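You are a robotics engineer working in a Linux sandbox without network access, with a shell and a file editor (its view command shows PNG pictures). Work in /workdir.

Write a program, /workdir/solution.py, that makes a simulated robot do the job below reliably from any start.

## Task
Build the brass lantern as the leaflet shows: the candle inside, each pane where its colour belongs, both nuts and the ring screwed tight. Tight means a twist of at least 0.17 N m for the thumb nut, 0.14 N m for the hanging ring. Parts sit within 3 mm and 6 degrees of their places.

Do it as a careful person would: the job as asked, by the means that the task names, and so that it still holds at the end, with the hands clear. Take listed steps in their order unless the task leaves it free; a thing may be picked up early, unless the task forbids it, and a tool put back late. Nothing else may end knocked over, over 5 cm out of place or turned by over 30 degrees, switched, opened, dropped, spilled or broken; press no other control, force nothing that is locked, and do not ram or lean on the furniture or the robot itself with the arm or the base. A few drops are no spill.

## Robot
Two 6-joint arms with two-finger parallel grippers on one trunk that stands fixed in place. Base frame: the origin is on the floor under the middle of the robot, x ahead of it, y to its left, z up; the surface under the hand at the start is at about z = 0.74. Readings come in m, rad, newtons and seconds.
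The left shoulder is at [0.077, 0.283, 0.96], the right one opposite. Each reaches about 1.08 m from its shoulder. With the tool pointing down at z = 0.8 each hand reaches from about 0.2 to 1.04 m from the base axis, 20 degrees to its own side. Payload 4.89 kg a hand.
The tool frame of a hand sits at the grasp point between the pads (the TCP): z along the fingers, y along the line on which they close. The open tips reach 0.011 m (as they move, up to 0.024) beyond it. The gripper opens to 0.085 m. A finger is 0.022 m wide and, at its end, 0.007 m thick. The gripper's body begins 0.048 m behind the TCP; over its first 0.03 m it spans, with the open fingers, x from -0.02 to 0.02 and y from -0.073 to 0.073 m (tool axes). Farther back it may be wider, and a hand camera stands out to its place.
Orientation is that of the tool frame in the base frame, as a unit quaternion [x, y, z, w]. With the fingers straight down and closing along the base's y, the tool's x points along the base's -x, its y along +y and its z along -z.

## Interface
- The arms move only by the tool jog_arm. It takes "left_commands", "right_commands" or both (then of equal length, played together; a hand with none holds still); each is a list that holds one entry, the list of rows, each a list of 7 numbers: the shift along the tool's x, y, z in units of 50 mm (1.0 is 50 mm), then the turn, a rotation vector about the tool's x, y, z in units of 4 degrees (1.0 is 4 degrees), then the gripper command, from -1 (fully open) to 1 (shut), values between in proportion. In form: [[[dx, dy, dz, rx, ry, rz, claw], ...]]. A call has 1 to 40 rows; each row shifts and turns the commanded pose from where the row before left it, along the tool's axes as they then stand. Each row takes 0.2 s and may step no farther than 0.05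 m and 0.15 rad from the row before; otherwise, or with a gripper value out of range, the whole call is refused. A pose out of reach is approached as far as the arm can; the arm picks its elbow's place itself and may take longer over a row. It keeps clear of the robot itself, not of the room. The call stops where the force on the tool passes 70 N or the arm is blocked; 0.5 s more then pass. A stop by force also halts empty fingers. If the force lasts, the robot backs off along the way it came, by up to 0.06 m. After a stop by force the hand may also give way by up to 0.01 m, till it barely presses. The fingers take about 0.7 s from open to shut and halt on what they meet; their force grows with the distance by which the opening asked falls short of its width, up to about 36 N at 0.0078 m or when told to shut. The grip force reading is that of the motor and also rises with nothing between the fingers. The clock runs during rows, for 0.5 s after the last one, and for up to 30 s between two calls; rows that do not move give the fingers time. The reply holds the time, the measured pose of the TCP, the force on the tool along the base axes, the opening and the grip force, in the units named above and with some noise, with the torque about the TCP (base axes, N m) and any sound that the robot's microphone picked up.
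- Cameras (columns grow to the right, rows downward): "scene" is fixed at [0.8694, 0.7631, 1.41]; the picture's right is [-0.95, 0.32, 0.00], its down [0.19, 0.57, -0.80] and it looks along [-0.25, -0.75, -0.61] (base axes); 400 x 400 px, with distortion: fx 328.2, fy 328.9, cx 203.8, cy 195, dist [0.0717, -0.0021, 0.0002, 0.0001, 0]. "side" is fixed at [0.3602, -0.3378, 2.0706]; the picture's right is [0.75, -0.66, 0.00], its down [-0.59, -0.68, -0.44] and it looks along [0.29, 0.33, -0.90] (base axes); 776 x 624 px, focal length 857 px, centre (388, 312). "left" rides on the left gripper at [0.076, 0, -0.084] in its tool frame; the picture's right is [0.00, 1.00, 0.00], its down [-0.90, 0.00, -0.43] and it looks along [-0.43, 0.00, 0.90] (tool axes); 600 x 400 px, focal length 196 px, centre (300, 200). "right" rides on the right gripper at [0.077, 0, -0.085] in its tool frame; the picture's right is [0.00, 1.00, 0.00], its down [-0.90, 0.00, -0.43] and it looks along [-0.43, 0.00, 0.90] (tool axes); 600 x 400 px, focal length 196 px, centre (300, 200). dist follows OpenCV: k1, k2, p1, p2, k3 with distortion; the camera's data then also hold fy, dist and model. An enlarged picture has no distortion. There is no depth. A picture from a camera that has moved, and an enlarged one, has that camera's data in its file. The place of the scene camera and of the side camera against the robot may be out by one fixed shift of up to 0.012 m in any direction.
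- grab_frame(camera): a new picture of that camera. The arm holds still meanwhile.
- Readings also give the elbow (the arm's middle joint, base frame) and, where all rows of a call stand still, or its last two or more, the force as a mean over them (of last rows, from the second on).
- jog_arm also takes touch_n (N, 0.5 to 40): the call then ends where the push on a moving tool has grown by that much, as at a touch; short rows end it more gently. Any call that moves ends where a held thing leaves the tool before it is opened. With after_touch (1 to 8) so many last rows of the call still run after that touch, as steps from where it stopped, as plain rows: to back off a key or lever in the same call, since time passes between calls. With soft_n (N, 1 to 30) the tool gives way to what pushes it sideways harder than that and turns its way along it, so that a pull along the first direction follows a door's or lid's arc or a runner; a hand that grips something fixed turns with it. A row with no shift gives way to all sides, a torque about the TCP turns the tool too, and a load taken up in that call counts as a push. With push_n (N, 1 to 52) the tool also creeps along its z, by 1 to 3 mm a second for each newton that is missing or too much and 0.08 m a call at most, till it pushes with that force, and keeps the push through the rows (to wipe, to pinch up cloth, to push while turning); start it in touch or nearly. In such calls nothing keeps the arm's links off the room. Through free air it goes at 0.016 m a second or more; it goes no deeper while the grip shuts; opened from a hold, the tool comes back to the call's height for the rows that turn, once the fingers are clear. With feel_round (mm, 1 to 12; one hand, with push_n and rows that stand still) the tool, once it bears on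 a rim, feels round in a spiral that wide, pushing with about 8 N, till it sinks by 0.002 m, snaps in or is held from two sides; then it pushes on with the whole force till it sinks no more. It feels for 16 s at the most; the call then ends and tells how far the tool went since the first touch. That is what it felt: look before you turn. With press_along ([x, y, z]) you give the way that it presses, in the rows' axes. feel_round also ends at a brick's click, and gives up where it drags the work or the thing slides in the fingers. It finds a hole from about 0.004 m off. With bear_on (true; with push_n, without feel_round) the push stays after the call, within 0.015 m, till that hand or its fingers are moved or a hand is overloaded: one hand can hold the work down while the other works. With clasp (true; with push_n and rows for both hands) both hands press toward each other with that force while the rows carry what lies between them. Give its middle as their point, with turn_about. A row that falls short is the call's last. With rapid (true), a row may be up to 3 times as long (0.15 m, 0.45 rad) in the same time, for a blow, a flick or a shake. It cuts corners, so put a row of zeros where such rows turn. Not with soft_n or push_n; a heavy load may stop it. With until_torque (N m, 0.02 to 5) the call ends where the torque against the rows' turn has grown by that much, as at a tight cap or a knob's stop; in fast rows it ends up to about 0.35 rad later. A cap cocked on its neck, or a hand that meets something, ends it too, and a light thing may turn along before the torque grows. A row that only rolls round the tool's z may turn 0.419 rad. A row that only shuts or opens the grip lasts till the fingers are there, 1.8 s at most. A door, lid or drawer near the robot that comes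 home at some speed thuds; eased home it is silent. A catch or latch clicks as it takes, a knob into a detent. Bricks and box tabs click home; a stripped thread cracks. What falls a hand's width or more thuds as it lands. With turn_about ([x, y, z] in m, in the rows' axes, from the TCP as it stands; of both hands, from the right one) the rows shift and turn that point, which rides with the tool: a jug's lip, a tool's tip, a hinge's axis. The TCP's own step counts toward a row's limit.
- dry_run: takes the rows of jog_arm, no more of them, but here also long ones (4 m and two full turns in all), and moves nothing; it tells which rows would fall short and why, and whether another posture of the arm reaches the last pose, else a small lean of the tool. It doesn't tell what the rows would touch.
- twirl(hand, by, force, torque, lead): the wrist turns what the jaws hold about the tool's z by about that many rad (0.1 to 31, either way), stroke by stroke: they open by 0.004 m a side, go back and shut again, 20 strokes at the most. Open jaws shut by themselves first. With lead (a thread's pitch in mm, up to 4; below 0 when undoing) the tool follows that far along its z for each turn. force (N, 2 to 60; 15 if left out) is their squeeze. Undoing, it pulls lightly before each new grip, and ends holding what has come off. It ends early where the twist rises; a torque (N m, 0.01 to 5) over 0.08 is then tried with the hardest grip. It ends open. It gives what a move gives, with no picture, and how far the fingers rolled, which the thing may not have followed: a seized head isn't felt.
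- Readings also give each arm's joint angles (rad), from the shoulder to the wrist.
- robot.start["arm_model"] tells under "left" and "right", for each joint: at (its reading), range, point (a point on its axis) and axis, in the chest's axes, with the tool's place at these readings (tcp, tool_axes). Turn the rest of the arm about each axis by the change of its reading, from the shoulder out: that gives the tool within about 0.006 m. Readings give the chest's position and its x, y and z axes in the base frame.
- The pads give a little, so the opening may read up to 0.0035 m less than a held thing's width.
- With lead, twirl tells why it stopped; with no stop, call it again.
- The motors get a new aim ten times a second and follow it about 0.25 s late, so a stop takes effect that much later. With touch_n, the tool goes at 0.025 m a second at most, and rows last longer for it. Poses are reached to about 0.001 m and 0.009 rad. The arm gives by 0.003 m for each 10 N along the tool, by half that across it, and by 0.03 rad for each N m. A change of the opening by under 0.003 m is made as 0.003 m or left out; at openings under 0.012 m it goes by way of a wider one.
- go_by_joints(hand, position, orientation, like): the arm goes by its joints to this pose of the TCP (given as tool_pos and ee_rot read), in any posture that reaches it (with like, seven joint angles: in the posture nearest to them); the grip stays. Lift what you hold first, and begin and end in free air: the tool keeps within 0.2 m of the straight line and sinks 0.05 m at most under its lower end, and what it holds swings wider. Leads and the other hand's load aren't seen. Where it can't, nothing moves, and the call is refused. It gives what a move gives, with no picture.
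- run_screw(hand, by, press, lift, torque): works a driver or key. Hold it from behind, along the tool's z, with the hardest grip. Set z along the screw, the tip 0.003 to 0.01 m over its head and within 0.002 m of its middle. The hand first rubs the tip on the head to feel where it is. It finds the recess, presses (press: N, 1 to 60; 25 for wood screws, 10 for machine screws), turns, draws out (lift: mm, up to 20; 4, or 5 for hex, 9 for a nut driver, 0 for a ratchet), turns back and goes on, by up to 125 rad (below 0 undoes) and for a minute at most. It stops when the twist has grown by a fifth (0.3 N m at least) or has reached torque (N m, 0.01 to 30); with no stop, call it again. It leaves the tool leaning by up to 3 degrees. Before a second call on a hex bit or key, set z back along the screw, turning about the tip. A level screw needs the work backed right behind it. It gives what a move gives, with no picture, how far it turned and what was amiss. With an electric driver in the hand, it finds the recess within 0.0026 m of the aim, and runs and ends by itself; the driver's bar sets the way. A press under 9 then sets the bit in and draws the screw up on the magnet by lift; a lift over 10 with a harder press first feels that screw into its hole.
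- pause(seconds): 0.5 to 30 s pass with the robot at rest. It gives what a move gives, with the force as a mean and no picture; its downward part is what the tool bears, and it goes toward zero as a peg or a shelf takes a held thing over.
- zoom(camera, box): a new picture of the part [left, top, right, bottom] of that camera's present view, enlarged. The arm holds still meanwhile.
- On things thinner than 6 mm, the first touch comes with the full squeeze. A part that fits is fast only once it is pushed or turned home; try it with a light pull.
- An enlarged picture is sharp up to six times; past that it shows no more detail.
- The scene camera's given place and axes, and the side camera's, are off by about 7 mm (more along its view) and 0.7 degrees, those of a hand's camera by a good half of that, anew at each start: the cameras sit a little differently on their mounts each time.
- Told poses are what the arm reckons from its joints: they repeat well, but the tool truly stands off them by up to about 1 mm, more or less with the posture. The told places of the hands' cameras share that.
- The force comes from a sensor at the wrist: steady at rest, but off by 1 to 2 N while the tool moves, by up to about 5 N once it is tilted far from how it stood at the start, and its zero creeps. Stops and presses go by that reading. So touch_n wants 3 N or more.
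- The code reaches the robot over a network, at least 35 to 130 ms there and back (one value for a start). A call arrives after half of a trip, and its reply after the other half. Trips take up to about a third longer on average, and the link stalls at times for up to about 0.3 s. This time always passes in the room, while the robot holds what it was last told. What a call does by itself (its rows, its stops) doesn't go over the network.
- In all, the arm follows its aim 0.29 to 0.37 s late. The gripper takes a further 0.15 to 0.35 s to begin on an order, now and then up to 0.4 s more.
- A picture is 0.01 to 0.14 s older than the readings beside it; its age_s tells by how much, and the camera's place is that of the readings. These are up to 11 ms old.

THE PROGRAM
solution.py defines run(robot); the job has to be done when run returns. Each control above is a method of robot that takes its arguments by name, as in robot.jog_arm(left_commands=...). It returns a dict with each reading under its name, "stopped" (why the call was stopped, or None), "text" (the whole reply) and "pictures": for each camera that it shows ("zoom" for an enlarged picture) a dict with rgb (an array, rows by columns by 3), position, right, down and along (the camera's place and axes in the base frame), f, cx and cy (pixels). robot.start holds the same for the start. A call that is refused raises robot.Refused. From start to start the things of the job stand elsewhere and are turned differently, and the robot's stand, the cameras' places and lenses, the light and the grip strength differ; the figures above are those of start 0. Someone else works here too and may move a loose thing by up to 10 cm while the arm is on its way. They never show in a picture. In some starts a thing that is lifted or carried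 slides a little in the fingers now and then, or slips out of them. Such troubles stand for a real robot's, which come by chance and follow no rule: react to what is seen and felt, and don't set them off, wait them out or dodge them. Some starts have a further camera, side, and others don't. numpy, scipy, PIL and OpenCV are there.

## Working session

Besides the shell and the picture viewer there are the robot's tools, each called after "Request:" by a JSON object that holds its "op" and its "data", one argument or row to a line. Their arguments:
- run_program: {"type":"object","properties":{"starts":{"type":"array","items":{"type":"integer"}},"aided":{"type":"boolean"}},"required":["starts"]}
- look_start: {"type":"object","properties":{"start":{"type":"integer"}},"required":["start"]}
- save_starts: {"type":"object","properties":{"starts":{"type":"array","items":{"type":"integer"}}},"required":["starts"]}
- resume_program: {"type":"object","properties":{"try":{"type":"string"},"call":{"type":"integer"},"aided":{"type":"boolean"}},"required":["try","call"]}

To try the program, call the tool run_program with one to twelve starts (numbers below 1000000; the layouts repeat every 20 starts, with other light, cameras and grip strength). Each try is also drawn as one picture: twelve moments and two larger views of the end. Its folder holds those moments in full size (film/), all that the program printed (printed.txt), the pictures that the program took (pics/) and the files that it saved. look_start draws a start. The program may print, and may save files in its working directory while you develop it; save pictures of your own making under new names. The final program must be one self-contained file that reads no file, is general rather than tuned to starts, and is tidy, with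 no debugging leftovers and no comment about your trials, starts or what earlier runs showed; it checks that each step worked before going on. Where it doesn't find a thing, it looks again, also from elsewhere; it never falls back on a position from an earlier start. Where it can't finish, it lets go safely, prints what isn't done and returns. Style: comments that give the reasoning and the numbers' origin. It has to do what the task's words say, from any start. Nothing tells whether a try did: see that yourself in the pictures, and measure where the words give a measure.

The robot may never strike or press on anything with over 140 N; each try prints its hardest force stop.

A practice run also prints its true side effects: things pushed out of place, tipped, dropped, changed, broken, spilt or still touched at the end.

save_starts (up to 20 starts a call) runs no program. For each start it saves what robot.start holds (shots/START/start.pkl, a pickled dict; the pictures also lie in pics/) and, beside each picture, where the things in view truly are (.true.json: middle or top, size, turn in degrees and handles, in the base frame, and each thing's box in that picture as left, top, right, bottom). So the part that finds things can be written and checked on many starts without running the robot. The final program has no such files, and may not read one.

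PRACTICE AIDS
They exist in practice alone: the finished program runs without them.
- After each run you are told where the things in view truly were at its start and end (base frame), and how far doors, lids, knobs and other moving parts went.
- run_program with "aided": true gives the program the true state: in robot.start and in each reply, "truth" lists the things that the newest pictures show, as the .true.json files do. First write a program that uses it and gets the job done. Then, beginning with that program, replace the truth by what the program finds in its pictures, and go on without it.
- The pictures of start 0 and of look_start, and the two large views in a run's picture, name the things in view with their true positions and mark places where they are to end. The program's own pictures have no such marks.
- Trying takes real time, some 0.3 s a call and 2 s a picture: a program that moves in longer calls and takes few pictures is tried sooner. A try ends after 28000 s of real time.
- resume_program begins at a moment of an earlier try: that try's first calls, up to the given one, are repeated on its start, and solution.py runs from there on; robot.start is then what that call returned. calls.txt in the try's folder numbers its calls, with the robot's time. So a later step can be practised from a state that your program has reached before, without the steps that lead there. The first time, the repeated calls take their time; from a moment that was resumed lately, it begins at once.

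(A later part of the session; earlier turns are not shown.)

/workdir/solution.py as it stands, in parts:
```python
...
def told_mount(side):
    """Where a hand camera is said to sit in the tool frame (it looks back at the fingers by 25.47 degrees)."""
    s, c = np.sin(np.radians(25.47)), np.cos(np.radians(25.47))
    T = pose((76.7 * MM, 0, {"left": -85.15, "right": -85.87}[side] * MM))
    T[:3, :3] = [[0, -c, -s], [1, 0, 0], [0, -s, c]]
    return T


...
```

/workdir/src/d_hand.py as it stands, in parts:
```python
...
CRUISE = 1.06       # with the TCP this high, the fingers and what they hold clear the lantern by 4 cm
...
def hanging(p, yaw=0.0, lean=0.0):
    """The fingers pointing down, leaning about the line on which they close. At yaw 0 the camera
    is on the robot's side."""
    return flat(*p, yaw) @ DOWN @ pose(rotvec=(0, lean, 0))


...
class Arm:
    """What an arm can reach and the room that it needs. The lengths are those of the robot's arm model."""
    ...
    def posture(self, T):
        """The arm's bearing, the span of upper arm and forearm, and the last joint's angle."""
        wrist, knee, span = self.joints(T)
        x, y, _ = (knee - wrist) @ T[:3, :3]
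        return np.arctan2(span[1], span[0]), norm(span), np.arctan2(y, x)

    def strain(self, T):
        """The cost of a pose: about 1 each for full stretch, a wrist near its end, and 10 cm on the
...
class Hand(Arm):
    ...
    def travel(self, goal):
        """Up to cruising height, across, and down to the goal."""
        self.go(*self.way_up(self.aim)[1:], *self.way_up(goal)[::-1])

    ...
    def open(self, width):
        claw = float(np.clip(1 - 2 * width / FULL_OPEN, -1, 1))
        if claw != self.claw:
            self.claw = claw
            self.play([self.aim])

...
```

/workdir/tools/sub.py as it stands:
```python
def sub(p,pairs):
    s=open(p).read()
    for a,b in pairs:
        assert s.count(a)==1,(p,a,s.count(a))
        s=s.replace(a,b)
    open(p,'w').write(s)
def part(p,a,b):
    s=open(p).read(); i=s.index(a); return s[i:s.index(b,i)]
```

```bash
cd /workdir && grep -n "def survey" -A70 src/g_job.py | head -150
```

```text
89:    def survey(self, ahead, yaw):
90-        """Finds all things."""
91-        views = []
92-        for hand in self.hands:
93-            if not hand.thing:
94-                hand.open(FULL_OPEN)
95-                for x, y in STATIONS:
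96-                    hand.travel(hand.drawn_in(hanging((x + ahead, hand.sign * y + 0.05, CRUISE), yaw)))
97-                    views.append(hand.look())
98-                # Leaning forward, the camera faces the glass, which shows little colour from above.
99-                hand.travel(hanging((0.5 + ahead, hand.sign * 0.28, CRUISE), 0, np.radians(-40)))
100-                views.append(hand.look())
101-                hand.park()
102-        TRACE("survey", views)
103-        self.find_lantern(views)
104-        if any(hand.thing for hand in self.hands):
105-            return
106-        survey, known, kinds = Survey(views), [self.lantern, *self.fitted()], [t.kind for t in self.wanted]
107-        survey.hide(*known)
108-        count = len(known)
109-        # Large things first, as they hide small ones. Nothing small is wider than 66 mm.
110-        survey.find([kind for kind in kinds if kind is roof], known)
111-        survey.find([rack, rack], known)
112-        if pane in kinds:
113-            # Once the work has begun, a pane may have fallen and lean beside its slot, so more is asked.
114-            survey.find_panes(known, 0.58 if self.loose else 0.4)
115-        for colour in GLASS:
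116-            missing = sum(t.colour == colour for t in self.wanted) - sum(t.colour == colour for t in known[count:])
117-            for _ in range(missing):
118-                # It may lie on a rack, so only the other panes are blanked.
119-                whole = Survey(views)
120-                whole.hide(*(t for t in known if t.kind is pane))
121-                whole.find_fallen(colour, known)
122-                survey.hide(known[-1])
123-        survey.find([kind for kind in kinds if kind in (candle, nut, ring)], known, widest=0.066)
124-        self.loose, self.clutter, self.inland = known[count:], survey.clutter(), survey.inland
125-        TRACE("found", self, views)
126-
127-    def find_lantern(self, views):
128-        """The frame is looked for where it was, and else all over the table."""
129-        if self.lantern:
130-            quality, T = settle(views, self.lantern.kind, self.lantern.pose, outlines(self.fitted()))
131-            TRACE("lantern", quality, show(inv(self.lantern.pose) @ T))
132-        if not self.lantern or quality < 0.45:
133-            found = []
134-            # The two cameras may disagree till they are calibrated, so each one's pictures are also tried alone.
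135-            for some in (views, *([v for v in views if v.hand is hand] for hand in self.hands)):
136-                if some and not found:
137-                    Survey(some).find([self.lantern.kind if self.lantern else frame], found)
138-            if not found:
139-                raise Trouble("the frame was not found")
140-            self.lantern = self.lantern or found[0]
141-            _, T = best_side(views, self.lantern.kind.shape, found[0].pose)
142-            T = min((T @ turn for turn in frame.turns), key=lambda U: norm(U - self.lantern.pose))
143-        self.lantern.pose = T
144-        for hand in [] if self.calibrated else self.hands[::-1]:
145-            views = []
146-            for yaw in np.radians([-80, 0, 80]):
147-                # The fingertips stay 8 cm over the studs.
148-                (hand.go if views else hand.travel)(hand.drawn_in(hanging((*T[:2, 3], 0.98), yaw)))
149-                views.append(hand.look(self.lantern.corners))
150-            hand.park()
151-            quality, self.lantern.pose = calibrate(hand, views, self.lantern.pose)
152-            TRACE("calibrated", hand.side, quality, show(inv(told_mount(hand.side)) @ hand.mount))
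153-            if quality < 0.7:
154-                raise Trouble(f"the {hand.side} camera's pictures of the frame do not agree")
155-        self.calibrated = True
156-
157-    def locate(self, thing, hand, tool):
158-        """Corrects a thing's pose by a close picture from the given pose of the tool, and gives the picture."""
159-        self.other(hand).park()
```

```bash
cd /workdir && cat tools/final.sh && wc -l solution.py && diff solution.py old/final_027.py; ls runs | tail -20
```

```text
#!/bin/bash
cd /workdir; cat src/[a-h]_*.py | grep -v '#DEV$' | grep -v '^ *TRACE(' > solution.py; python3 -m py_compile solution.py && python3 -m pyflakes solution.py 2>/dev/null | head
grep -n "TRACE\|Spy\|OVERDO\|show(" solution.py; awk 'length>120 {print FNR": "length}' solution.py; wc -l solution.py
1728 solution.py
1305,1307c1305
<                 # Leaning forward, the camera faces the glass, which shows little colour from above.
<                 hand.travel(hanging((0.5 + ahead, hand.sign * 0.28, CRUISE), 0, np.radians(-40)))
<                 views.append(hand.look())
---
>                 # From the table's edge the camera faces the glass, which shows little colour from above.
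1308a1307
>                 views.append(hand.look())
1609c1608,1609
<         its place: within the task's 3 mm, or 1.5 mm once it is screwed down."""
---
>         its place: within the task's 3 mm, or 1.5 mm once it is screwed down. Nothing can sink below its
>         seat, so an outline that seems up to 5 mm lower has only caught the inner edge of a pane's border."""
1613,1619c1613,1614
<         others = outlines([self.lantern, *others])
<         quality, M = follow([view], shape, T, (0.3, 0.3, 3, 0, 0, 0), others, axes=[UP])
<         if (M - T)[2, 3] < -0.002:
<             # Nothing sinks below its seat: the outline has caught other edges, so the seat itself is tested.
<             M = fit([view], shape, T, (0.3, 0.3, 0.3, 0, 0, 0), others=others, reaches=(2, 2))
<             quality = likeness([view], shape, M, others)
<         return quality > 0.3 and (M - T)[2, 3] < (0.0015 if part is self.slack else 0.003)
---
>         quality, M = follow([view], shape, T, (0.3, 0.3, 3, 0, 0, 0), outlines(self.things(but=part)), axes=[UP])
>         return quality > 0.3 and -0.005 < (M - T)[2, 3] < (0.0015 if part is self.slack else 0.003)
023_start704128
023_start818472
023_start900003
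023_start90417
023_start967798
024_start967798
025_start967798
026_start967798
027_start11013
027_start123404
027_start22217
027_start234500
027_start33307
027_start345601
027_start44418
027_start55519
027_start66612
027_start77708
027_start88803
027_start99915
```

```bash
cd /workdir && sed -n 1,90p src/g_job.py && grep -n "def hanging" -A14 src/*.py && grep -n "def strain" -A30 src/d_hand.py && grep -n "def park" -A14 src/d_hand.py && grep -n "def travel" -A40 src/d_hand.py && grep -n "def drawn_in" -A16 src/d_hand.py
```

```text
# ---------------------------------------------------------------- the job

def slots(degrees):
    """The places of the two panes that face this way and the opposite way in the frame."""
    return [flat(0, 0, 0, np.radians(a)) @ flat(SLOT_OUT, 0, DECK, np.pi / 2) for a in (degrees, degrees + 180)]


# The leaflet's steps. It shows like colours opposite each other, and from the stud on the left to
# the one on the right, which is anticlockwise seen from above: red, green, blue.
STEPS = [(candle, None, [flat(0, 0, DECK)]),
         (pane, "red", slots(30)),
         (pane, "green", slots(90)),
         (pane, "blue", slots(150)),
         (roof, None, [flat(0, 0, EAVES)]),
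         (nut, None, [flat(x, 0, EAVES + EAR) for x in (STUD_OUT, -STUD_OUT)]),
         (ring, None, [flat(0, 0, EAVES + ROOF_KNOB)])]
STATIONS = [(0.60, 0.45), (0.82, 0.45), (0.78, 0.12), (0.60, 0.12)]     # each hand's half of the table
# For each attempt at a step: how far the stations are moved ahead, and how the cameras are turned.
VIEWPOINTS = [(0, 0), (-0.03, 0), (0, 0.7), (0, -0.7), (0.04, 0), (-0.06, 0.3)]
ON_FLATS = (3, 0, 3, 0, 3, 0)   # between flat pads a part can slide two ways and turn about one (mm, degrees)
ON_ROUND = (3, 1, 3, 1, 3, 1)   # held by a round place or by its edges, it can also roll a little
PITCH = 1 * MM                  # of the M6 studs
SPARE_TWIST = 0.04              # N m over what is asked: three times the noise of the torque less its zero


class Job(Scene):
    def __init__(self, robot):
        super().__init__([Hand(robot, "left"), Hand(robot, "right")])
        self.wanted = [Thing(kind, None, colour) for kind, colour, places in STEPS for _ in places]
        self.calibrated = False
        self.sure = False       # whether the scene is as believed
        self.lowered = None     # the part last lowered into a place, and that place, till it is seen there
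        self.slack = None       # a part that sits on its stud but is not yet tight
        self.twists = {}        # each part that is screwed down, with the twist that it took
        # A picture that gives the arithmetic nothing to work on ends in a ValueError.
        self.troubles = (Trouble, robot.Refused, ValueError)

    def build(self):
        for kind, colour, places in STEPS:
            places = list(places)
            while places:
                self.insist(self.add, kind, colour, places)
                if self.slack:
                    self.insist(self.screw)
        for hand in self.hands:
            hand.park()

    def report(self):
        for part, twist in self.twists.items():
            print(f"The {part} took {twist:.2f} N m ({part.kind.tight} is asked).")
        loose = [part for part, twist in self.twists.items() if twist < part.kind.tight]
        undone = [f"screw the {part} tight" for part in (*loose, self.slack) if part]
        undone += [f"put in the {part}" for part in self.wanted]
        print(f"Not done: {'; '.join(undone)}." if undone else "The lantern is built.")

    def insist(self, step, *args):
        """Does a step. After any trouble the hands withdraw and look over the table again."""
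        for attempt in range(len(VIEWPOINTS)):
            try:
                if not self.sure:
                    self.withdraw(keep=(pane,))
                    self.survey(*VIEWPOINTS[attempt])
                    self.sure = True
                return step(*args)
            except self.troubles as trouble:
                TRACE("TROUBLE", trouble)
                self.sure = False
                if attempt == len(VIEWPOINTS) - 1:
                    raise
                print(f"Looking again, because {trouble}.")

    def withdraw(self, keep=()):
        """Gets both hands clear and puts back what they hold, except for upright things of the kinds to keep."""
        for hand in self.hands:
            if not hand.thing and hand.aim[2, 3] < CRUISE - 0.01:
                hand.open(hand.width + RELEASE)
            hand.move(*hand.way_up(hand.aim), step=0.015)
        for hand in self.hands:
            hand.park()
        for hand in self.hands:
            if hand.thing and not (hand.thing.kind in keep and hand.thing.upright):
                self.set_down(hand)
                hand.park()

    # ---- finding the things

    def survey(self, ahead, yaw):
        """Finds all things."""
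src/d_hand.py:17:def hanging(p, yaw=0.0, lean=0.0):
src/d_hand.py-18-    """The fingers pointing down, leaning about the line on which they close. At yaw 0 the camera
src/d_hand.py-19-    is on the robot's side."""
src/d_hand.py-20-    return flat(*p, yaw) @ DOWN @ pose(rotvec=(0, lean, 0))
src/d_hand.py-21-
src/d_hand.py-22-
src/d_hand.py-23-def raised(T, by):
src/d_hand.py-24-    return shifted(T, by * UP)
src/d_hand.py-25-
src/d_hand.py-26-
src/d_hand.py-27-def backed(T, by):
src/d_hand.py-28-    """The tool drawn back along its fingers."""
src/d_hand.py-29-    return T @ pose((0, 0, -by))
src/d_hand.py-30-
src/d_hand.py-31-
61:    def strain(self, T):
62-        """The cost of a pose: about 1 each for full stretch, a wrist near its end, and 10 cm on the
63-        other arm's side, where the trunk leaves it little room; 3 for a pose like a barred one."""
64-        _, span, roll = self.posture(T)
65-        beyond = -self.sign * T[1, 3]
66-        if not 0.33 < span <= STRETCH or abs(roll) > ROLL or beyond > 0.22:
67-            return NO_WAY
68-        barred = sum(norm(T - U) < 0.1 for U in self.barred)
69-        return max(span - 0.77, 0) / 0.03 + (roll / 2.4) ** 2 + max(beyond, 0) / 0.1 + 3 * barred
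70-
71-    def drawn_in(self, T):
72-        """The pose, brought as much nearer to the shoulder as reach asks."""
73-        while self.posture(T)[1] > STRETCH:
74-            T = shifted(T, 0.003 * unit((self.base - T[:3, 3]) * [1, 1, 0]))
75-        return T
76-
77-    def way_up(self, T, step=0.04):
78-        """Poses from T up to cruising height, as straight as reach allows."""
79-        rise = CRUISE - T[2, 3]
80-        steps = int(np.ceil(rise / step))
81-        return [T] + [self.drawn_in(raised(T, rise * (i + 1) / steps)) for i in range(steps)]
82-
83-    def clearance(self, T, width, points):
84-        """The least gap between these points and the gripper, its camera, the wrist and the forearm
85-        (rods of 45 mm radius), at T and on the way down to it."""
86-        gripper, gaps = Shape(gripper_shape(width).solids + CAMERA_BOX), [0.05]
87-        around = points[np.linalg.norm((points - T[:3, 3])[:, :2], axis=1) < 0.2]
88-        for U in self.way_up(T, 0.01):
89-            around = around[around[:, 2] > U[2, 3] - 0.05]
90-            near = apply(inv(U), around)
91-            near = near[(np.abs(near - [0.02, 0, -0.1]) < [0.11, 0.1, 0.15]).all(1)]
189:    def park(self):
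190-        """Out of the other arm's way, over the near edge of the table."""
191-        place = hanging((0.45, 0.52 * self.sign, CRUISE))
192-        if norm((place - self.aim)[:3, 3]) > 0.02:
193-            self.travel(place)
194-
195-    def open(self, width):
196-        claw = float(np.clip(1 - 2 * width / FULL_OPEN, -1, 1))
197-        if claw != self.claw:
198-            self.claw = claw
199-            self.play([self.aim])
200-
201-    def shut(self, width):
202-        """Closes on something that should be this wide. The pads give by up to 3.5 mm."""
203-        self.open(0.0)
182:    def travel(self, goal):
183-        """Up to cruising height, across, and down to the goal."""
184-        self.go(*self.way_up(self.aim)[1:], *self.way_up(goal)[::-1])
185-
186-    def rise(self):
187-        self.go(*self.way_up(self.aim))
188-
189-    def park(self):
190-        """Out of the other arm's way, over the near edge of the table."""
191-        place = hanging((0.45, 0.52 * self.sign, CRUISE))
192-        if norm((place - self.aim)[:3, 3]) > 0.02:
193-            self.travel(place)
194-
195-    def open(self, width):
196-        claw = float(np.clip(1 - 2 * width / FULL_OPEN, -1, 1))
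197-        if claw != self.claw:
198-            self.claw = claw
199-            self.play([self.aim])
200-
201-    def shut(self, width):
202-        """Closes on something that should be this wide. The pads give by up to 3.5 mm."""
203-        self.open(0.0)
204-        if not max(width - 0.005, 0.001) < self.width < width + 0.003:
205-            raise Trouble(f"the {self.side} hand closed to {self.width / MM:.1f} mm instead of {width / MM:.0f} mm")
206-
207-    def let_go(self, width):
208-        self.thing = None
209-        self.open(width)
210-
211-    def look(self, points=None):
212-        """A picture, enlarged so that these points just fit in (it is sharp up to six times)."""
213-        if points is None:
214-            picture = self.robot.grab_frame(camera=self.side)["pictures"][self.side]
215-        else:
216-            p = apply(inv(self.aim @ self.mount), points)
217-            uv = 196 * p[:, :2] / np.maximum(p[:, 2:], 0.02) + [300, 200]
218-            low, high = uv.min(0) - 8, uv.max(0) + 8
219-            half = np.clip(np.ceil(((high - low) / [6, 4]).max()), 17, 100) * np.array([3, 2])
220-            middle = np.clip(np.rint((low + high) / 2), half, [600, 400] - half)
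221-            box = [int(c) for c in (*(middle - half), *(middle + half))]
222-            picture = self.robot.zoom(camera=self.side, box=box)["pictures"]["zoom"]
71:    def drawn_in(self, T):
72-        """The pose, brought as much nearer to the shoulder as reach asks."""
73-        while self.posture(T)[1] > STRETCH:
74-            T = shifted(T, 0.003 * unit((self.base - T[:3, 3]) * [1, 1, 0]))
75-        return T
76-
77-    def way_up(self, T, step=0.04):
78-        """Poses from T up to cruising height, as straight as reach allows."""
79-        rise = CRUISE - T[2, 3]
80-        steps = int(np.ceil(rise / step))
81-        return [T] + [self.drawn_in(raised(T, rise * (i + 1) / steps)) for i in range(steps)]
82-
83-    def clearance(self, T, width, points):
84-        """The least gap between these points and the gripper, its camera, the wrist and the forearm
85-        (rods of 45 mm radius), at T and on the way down to it."""
86-        gripper, gaps = Shape(gripper_shape(width).solids + CAMERA_BOX), [0.05]
87-        around = points[np.linalg.norm((points - T[:3, 3])[:, :2], axis=1) < 0.2]
```

```bash
cd /workdir && export OMP_NUM_THREADS=1 && sed -n 30,60p src/d_hand.py && cat > /tmp/s1.py <<'E'
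import sys; sys.path.insert(0,'/workdir')
from solution import *
import solution as S
print(CRUISE)
for lean in (0,-20,-25,-30,-35,-40):
  for x in (0.45,0.52,0.54,0.56,0.58):
    for y in (0.25,0.35):
        a=Arm("left")
        T=hanging((x,y,CRUISE),0,np.radians(lean))
        C=T@told_mount("left")
        _,span,roll=a.posture(T)
        print(lean,x,y,"span %.3f roll %.2f strain %.2f"%(span,roll,a.strain(T)),"cam",C[:3,3].round(3),"along",C[:3,2].round(2))
E
python /tmp/s1.py
```

```text
def squeeze(gap):
    """The cost of passing a thing this closely: none at 15 mm, 1 at 10 mm, 4 at 5 mm. Places are
    known to 2 mm, so less is no way."""
    return max(0.03 / gap - 2, 0) if gap > 0.002 else NO_WAY


class Arm:
    """What an arm can reach and the room that it needs. The lengths are those of the robot's arm model."""

    def __init__(self, side):
        self.side = side
        self.sign = 1 if side == "left" else -1
        self.base = np.array([0.06, 0.42 * self.sign, 0.96])    # where the first two axes meet
        self.barred = []    # poses on the way to which the hand has met something

    def joints(self, T):
        """For this pose of the tool: the three joints of the wrist, from the hand back, seen from the base."""
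        wrist = T[:3, 3] - 0.242 * T[:3, 2] - self.base
        bearing = np.arctan2(wrist[1], wrist[0]) + self.sign * np.arcsin(min(0.134 / norm(wrist[:2]), 1))
        across = np.array([-np.sin(bearing), np.cos(bearing), 0])
        knee = wrist - 0.1 * unit(np.cross(T[:3, 2], across))
        return wrist, knee, knee + self.sign * 0.134 * across

    def posture(self, T):
        """The arm's bearing, the span of upper arm and forearm, and the last joint's angle."""
        wrist, knee, span = self.joints(T)
        x, y, _ = (knee - wrist) @ T[:3, :3]
        return np.arctan2(span[1], span[0]), norm(span), np.arctan2(y, x)

1.06
0 0.45 0.25 span 0.457 roll 0.09 strain 0.00 cam [0.373 0.25  1.145] along [ 0.43  0.   -0.9 ]
0 0.45 0.35 span 0.438 roll -0.17 strain 0.00 cam [0.373 0.35  1.145] along [ 0.43  0.   -0.9 ]
0 0.52 0.25 span 0.505 roll 0.08 strain 0.00 cam [0.443 0.25  1.145] along [ 0.43  0.   -0.9 ]
0 0.52 0.35 span 0.486 roll -0.14 strain 0.00 cam [0.443 0.35  1.145] along [ 0.43  0.   -0.9 ]
0 0.54 0.25 span 0.520 roll 0.07 strain 0.00 cam [0.463 0.25  1.145] along [ 0.43  0.   -0.9 ]
0 0.54 0.35 span 0.501 roll -0.14 strain 0.00 cam [0.463 0.35  1.145] along [ 0.43  0.   -0.9 ]
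0 0.56 0.25 span 0.535 roll 0.07 strain 0.00 cam [0.483 0.25  1.145] along [ 0.43  0.   -0.9 ]
0 0.56 0.35 span 0.516 roll -0.13 strain 0.00 cam [0.483 0.35  1.145] along [ 0.43  0.   -0.9 ]
0 0.58 0.25 span 0.550 roll 0.07 strain 0.00 cam [0.503 0.25  1.145] along [ 0.43  0.   -0.9 ]
0 0.58 0.35 span 0.532 roll -0.12 strain 0.00 cam [0.503 0.35  1.145] along [ 0.43  0.   -0.9 ]
-20 0.45 0.25 span 0.373 roll 0.11 strain 0.00 cam [0.349 0.25  1.114] along [ 0.71  0.   -0.7 ]
-20 0.45 0.35 span 0.350 roll -0.20 strain 0.01 cam [0.349 0.35  1.114] along [ 0.71  0.   -0.7 ]
-20 0.52 0.25 span 0.418 roll 0.09 strain 0.00 cam [0.419 0.25  1.114] along [ 0.71  0.   -0.7 ]
-20 0.52 0.35 span 0.396 roll -0.16 strain 0.00 cam [0.419 0.35  1.114] along [ 0.71  0.   -0.7 ]
-20 0.54 0.25 span 0.432 roll 0.08 strain 0.00 cam [0.439 0.25  1.114] along [ 0.71  0.   -0.7 ]
-20 0.54 0.35 span 0.410 roll -0.15 strain 0.00 cam [0.439 0.35  1.114] along [ 0.71  0.   -0.7 ]
-20 0.56 0.25 span 0.446 roll 0.08 strain 0.00 cam [0.459 0.25  1.114] along [ 0.71  0.   -0.7 ]
-20 0.56 0.35 span 0.425 roll -0.15 strain 0.00 cam [0.459 0.35  1.114] along [ 0.71  0.   -0.7 ]
-20 0.58 0.25 span 0.461 roll 0.08 strain 0.00 cam [0.479 0.25  1.114] along [ 0.71  0.   -0.7 ]
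-20 0.58 0.35 span 0.440 roll -0.14 strain 0.00 cam [0.479 0.35  1.114] along [ 0.71  0.   -0.7 ]
-25 0.45 0.25 span 0.351 roll 0.11 strain 0.00 cam [0.345 0.25  1.105] along [ 0.77  0.   -0.64]
-25 0.45 0.35 span 0.327 roll -0.21 strain 100.00 cam [0.345 0.35  1.105] along [ 0.77  0.   -0.64]
-25 0.52 0.25 span 0.395 roll 0.09 strain 0.00 cam [0.415 0.25  1.105] along [ 0.77  0.   -0.64]
-25 0.52 0.35 span 0.372 roll -0.17 strain 0.00 cam [0.415 0.35  1.105] along [ 0.77  0.   -0.64]
-25 0.54 0.25 span 0.409 roll 0.08 strain 0.00 cam [0.435 0.25  1.105] along [ 0.77  0.   -0.64]
-25 0.54 0.35 span 0.387 roll -0.16 strain 0.00 cam [0.435 0.35  1.105] along [ 0.77  0.   -0.64]
-25 0.56 0.25 span 0.424 roll 0.08 strain 0.00 cam [0.455 0.25  1.105] along [ 0.77  0.   -0.64]
-25 0.56 0.35 span 0.401 roll -0.15 strain 0.00 cam [0.455 0.35  1.105] along [ 0.77  0.   -0.64]
-25 0.58 0.25 span 0.439 roll 0.08 strain 0.00 cam [0.475 0.25  1.105] along [ 0.77  0.   -0.64]
-25 0.58 0.35 span 0.417 roll -0.14 strain 0.00 cam [0.475 0.35  1.105] along [ 0.77  0.   -0.64]
-30 0.45 0.25 span 0.329 roll 0.11 strain 100.00 cam [0.341 0.25  1.095] along [ 0.82  0.   -0.57]
-30 0.45 0.35 span 0.304 roll -0.22 strain 100.00 cam [0.341 0.35  1.095] along [ 0.82  0.   -0.57]
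-30 0.52 0.25 span 0.373 roll 0.09 strain 0.00 cam [0.411 0.25  1.095] along [ 0.82  0.   -0.57]
-30 0.52 0.35 span 0.349 roll -0.17 strain 0.00 cam [0.411 0.35  1.095] along [ 0.82  0.   -0.57]
-30 0.54 0.25 span 0.387 roll 0.09 strain 0.00 cam [0.431 0.25  1.095] along [ 0.82  0.   -0.57]
-30 0.54 0.35 span 0.363 roll -0.16 strain 0.00 cam [0.431 0.35  1.095] along [ 0.82  0.   -0.57]
-30 0.56 0.25 span 0.402 roll 0.08 strain 0.00 cam [0.451 0.25  1.095] along [ 0.82  0.   -0.57]
-30 0.56 0.35 span 0.378 roll -0.15 strain 0.00 cam [0.451 0.35  1.095] along [ 0.82  0.   -0.57]
-30 0.58 0.25 span 0.417 roll 0.08 strain 0.00 cam [0.471 0.25  1.095] along [ 0.82  0.   -0.57]
-30 0.58 0.35 span 0.394 roll -0.14 strain 0.00 cam [0.471 0.35  1.095] along [ 0.82  0.   -0.57]
-35 0.45 0.25 span 0.307 roll 0.11 strain 100.00 cam [0.338 0.25  1.086] along [ 0.87  0.   -0.49]
-35 0.45 0.35 span 0.280 roll -0.22 strain 100.00 cam [0.338 0.35  1.086] along [ 0.87  0.   -0.49]
-35 0.52 0.25 span 0.351 roll 0.09 strain 0.00 cam [0.408 0.25  1.086] along [ 0.87  0.   -0.49]
-35 0.52 0.35 span 0.325 roll -0.17 strain 100.00 cam [0.408 0.35  1.086] along [ 0.87  0.   -0.49]
-35 0.54 0.25 span 0.366 roll 0.08 strain 0.00 cam [0.428 0.25  1.086] along [ 0.87  0.   -0.49]
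-35 0.54 0.35 span 0.340 roll -0.16 strain 0.00 cam [0.428 0.35  1.086] along [ 0.87  0.   -0.49]
-35 0.56 0.25 span 0.380 roll 0.08 strain 0.00 cam [0.448 0.25  1.086] along [ 0.87  0.   -0.49]
-35 0.56 0.35 span 0.355 roll -0.15 strain 0.00 cam [0.448 0.35  1.086] along [ 0.87  0.   -0.49]
-35 0.58 0.25 span 0.395 roll 0.08 strain 0.00 cam [0.468 0.25  1.086] along [ 0.87  0.   -0.49]
-35 0.58 0.35 span 0.371 roll -0.14 strain 0.00 cam [0.468 0.35  1.086] along [ 0.87  0.   -0.49]
-40 0.45 0.25 span 0.285 roll 0.11 strain 100.00 cam [0.337 0.25  1.076] along [ 0.91  0.   -0.42]
-40 0.45 0.35 span 0.256 roll -0.22 strain 100.00 cam [0.337 0.35  1.076] along [ 0.91  0.   -0.42]
-40 0.52 0.25 span 0.330 roll 0.09 strain 0.00 cam [0.407 0.25  1.076] along [ 0.91  0.   -0.42]
-40 0.52 0.35 span 0.302 roll -0.17 strain 100.00 cam [0.407 0.35  1.076] along [ 0.91  0.   -0.42]
-40 0.54 0.25 span 0.345 roll 0.08 strain 0.00 cam [0.427 0.25  1.076] along [ 0.91  0.   -0.42]
-40 0.54 0.35 span 0.317 roll -0.16 strain 100.00 cam [0.427 0.35  1.076] along [ 0.91  0.   -0.42]
-40 0.56 0.25 span 0.359 roll 0.08 strain 0.00 cam [0.447 0.25  1.076] along [ 0.91  0.   -0.42]
-40 0.56 0.35 span 0.333 roll -0.15 strain 0.00 cam [0.447 0.35  1.076] along [ 0.91  0.   -0.42]
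-40 0.58 0.25 span 0.375 roll 0.07 strain 0.00 cam [0.467 0.25  1.076] along [ 0.91  0.   -0.42]
-40 0.58 0.35 span 0.349 roll -0.14 strain 0.00 cam [0.467 0.35  1.076] along [ 0.91  0.   -0.42]
```

```bash
cd /workdir && export OMP_NUM_THREADS=1 && python - <<'E'
exec(open('tools/sub.py').read())
sub('src/g_job.py',[("hand.travel(hanging((0.5 + ahead, hand.sign * 0.28, CRUISE), 0, np.radians(-40)))","hand.travel(hanging((0.52, hand.sign * 0.28, CRUISE), 0, np.radians(-30)))")])
E
tools/final.sh && python - <<'E'
from solution import *
for s in ("left","right"):
    a=Arm(s); T=hanging((0.52, a.sign * 0.28, CRUISE), 0, np.radians(-30)); print(a.posture(T), a.strain(T))
E
sed -n 130,190p src/d_hand.py
```

```text
1728 solution.py
(np.float64(-0.017635808105556882), 0.36374731842019664, np.float64(0.015273453683925756)) 4.049972004080299e-05
(np.float64(0.017635808105556882), 0.36374731842019664, np.float64(-0.015273453683925756)) 4.049972004080299e-05

    def __init__(self, robot, side):
        super().__init__(side)
        self.robot = robot
        self.mount = told_mount(side)
        self.claw = -1.0
        self.thing = None       # what the fingers hold
        self.held = None        # its pose in the tool frame
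        self.note(robot.start)
        self.aim = self.pose    # the commanded pose, from which rows count

    def note(self, reply):
        self.pose = pose(reply[self.side + "_tool_pos"], Rotation.from_quat(reply[self.side + "_ee_rot"]).as_rotvec())
        self.width = reply[self.side + "_gripper_width"]
        self.twist = reply[self.side + "_torque"][2]
        return reply

    def play(self, poses, **options):
        """Runs through the poses, one a row. Tells why it stopped, or None."""
        for done in range(0, len(poses), 40):
            chain = [self.aim] + poses[done:done + 40]
            steps = [inv(A) @ B for A, B in zip(chain, chain[1:])]
            rows = [[*np.r_[S[:3, 3] / 0.05, np.degrees(rotvec(S)) / 4].round(6).tolist(), self.claw] for S in steps]
            reply = self.note(self.robot.jog_arm(**{self.side + "_commands": [rows]}, **options))
            stopped = reply["stopped"] or ("out of reach" if "short by" in reply["text"] else None)
            self.aim = self.pose if stopped else chain[-1]
            if self.thing and (self.width < 0.001 or "left the tool" in (stopped or "")):
                lost, self.thing = self.thing, None
                raise Trouble(f"the {lost} slipped out of the {self.side} hand")
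            if stopped:
                return stopped
        return None

    def move(self, *goals, step=0.048, rest=2, **options):
        """Goes through the goals and rests for some rows, since the arm follows its aim late."""
        poses = [self.aim]
        for goal in goals:
            poses += self.between(poses[-1], goal, step)
        return self.play(poses[1:] + poses[-1:] * rest, **options)

    def go(self, *goals, **options):
        """A move through free air, which must not be stopped."""
        stopped = self.move(*goals, **options)
        if stopped:
            raise Trouble(f"the {self.side} hand was stopped: {stopped}")

    def creep(self, *goals):
        """A slow move close to things, which ends at the first touch."""
        if self.move(*goals, step=0.005, touch_n=4):
            self.barred.append(goals[-1])
            raise Trouble(f"the {self.side} hand met something on its way")

    def travel(self, goal):
        """Up to cruising height, across, and down to the goal."""
        self.go(*self.way_up(self.aim)[1:], *self.way_up(goal)[::-1])

    def rise(self):
        self.go(*self.way_up(self.aim))

    def park(self):
        """Out of the other arm's way, over the near edge of the table."""
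```

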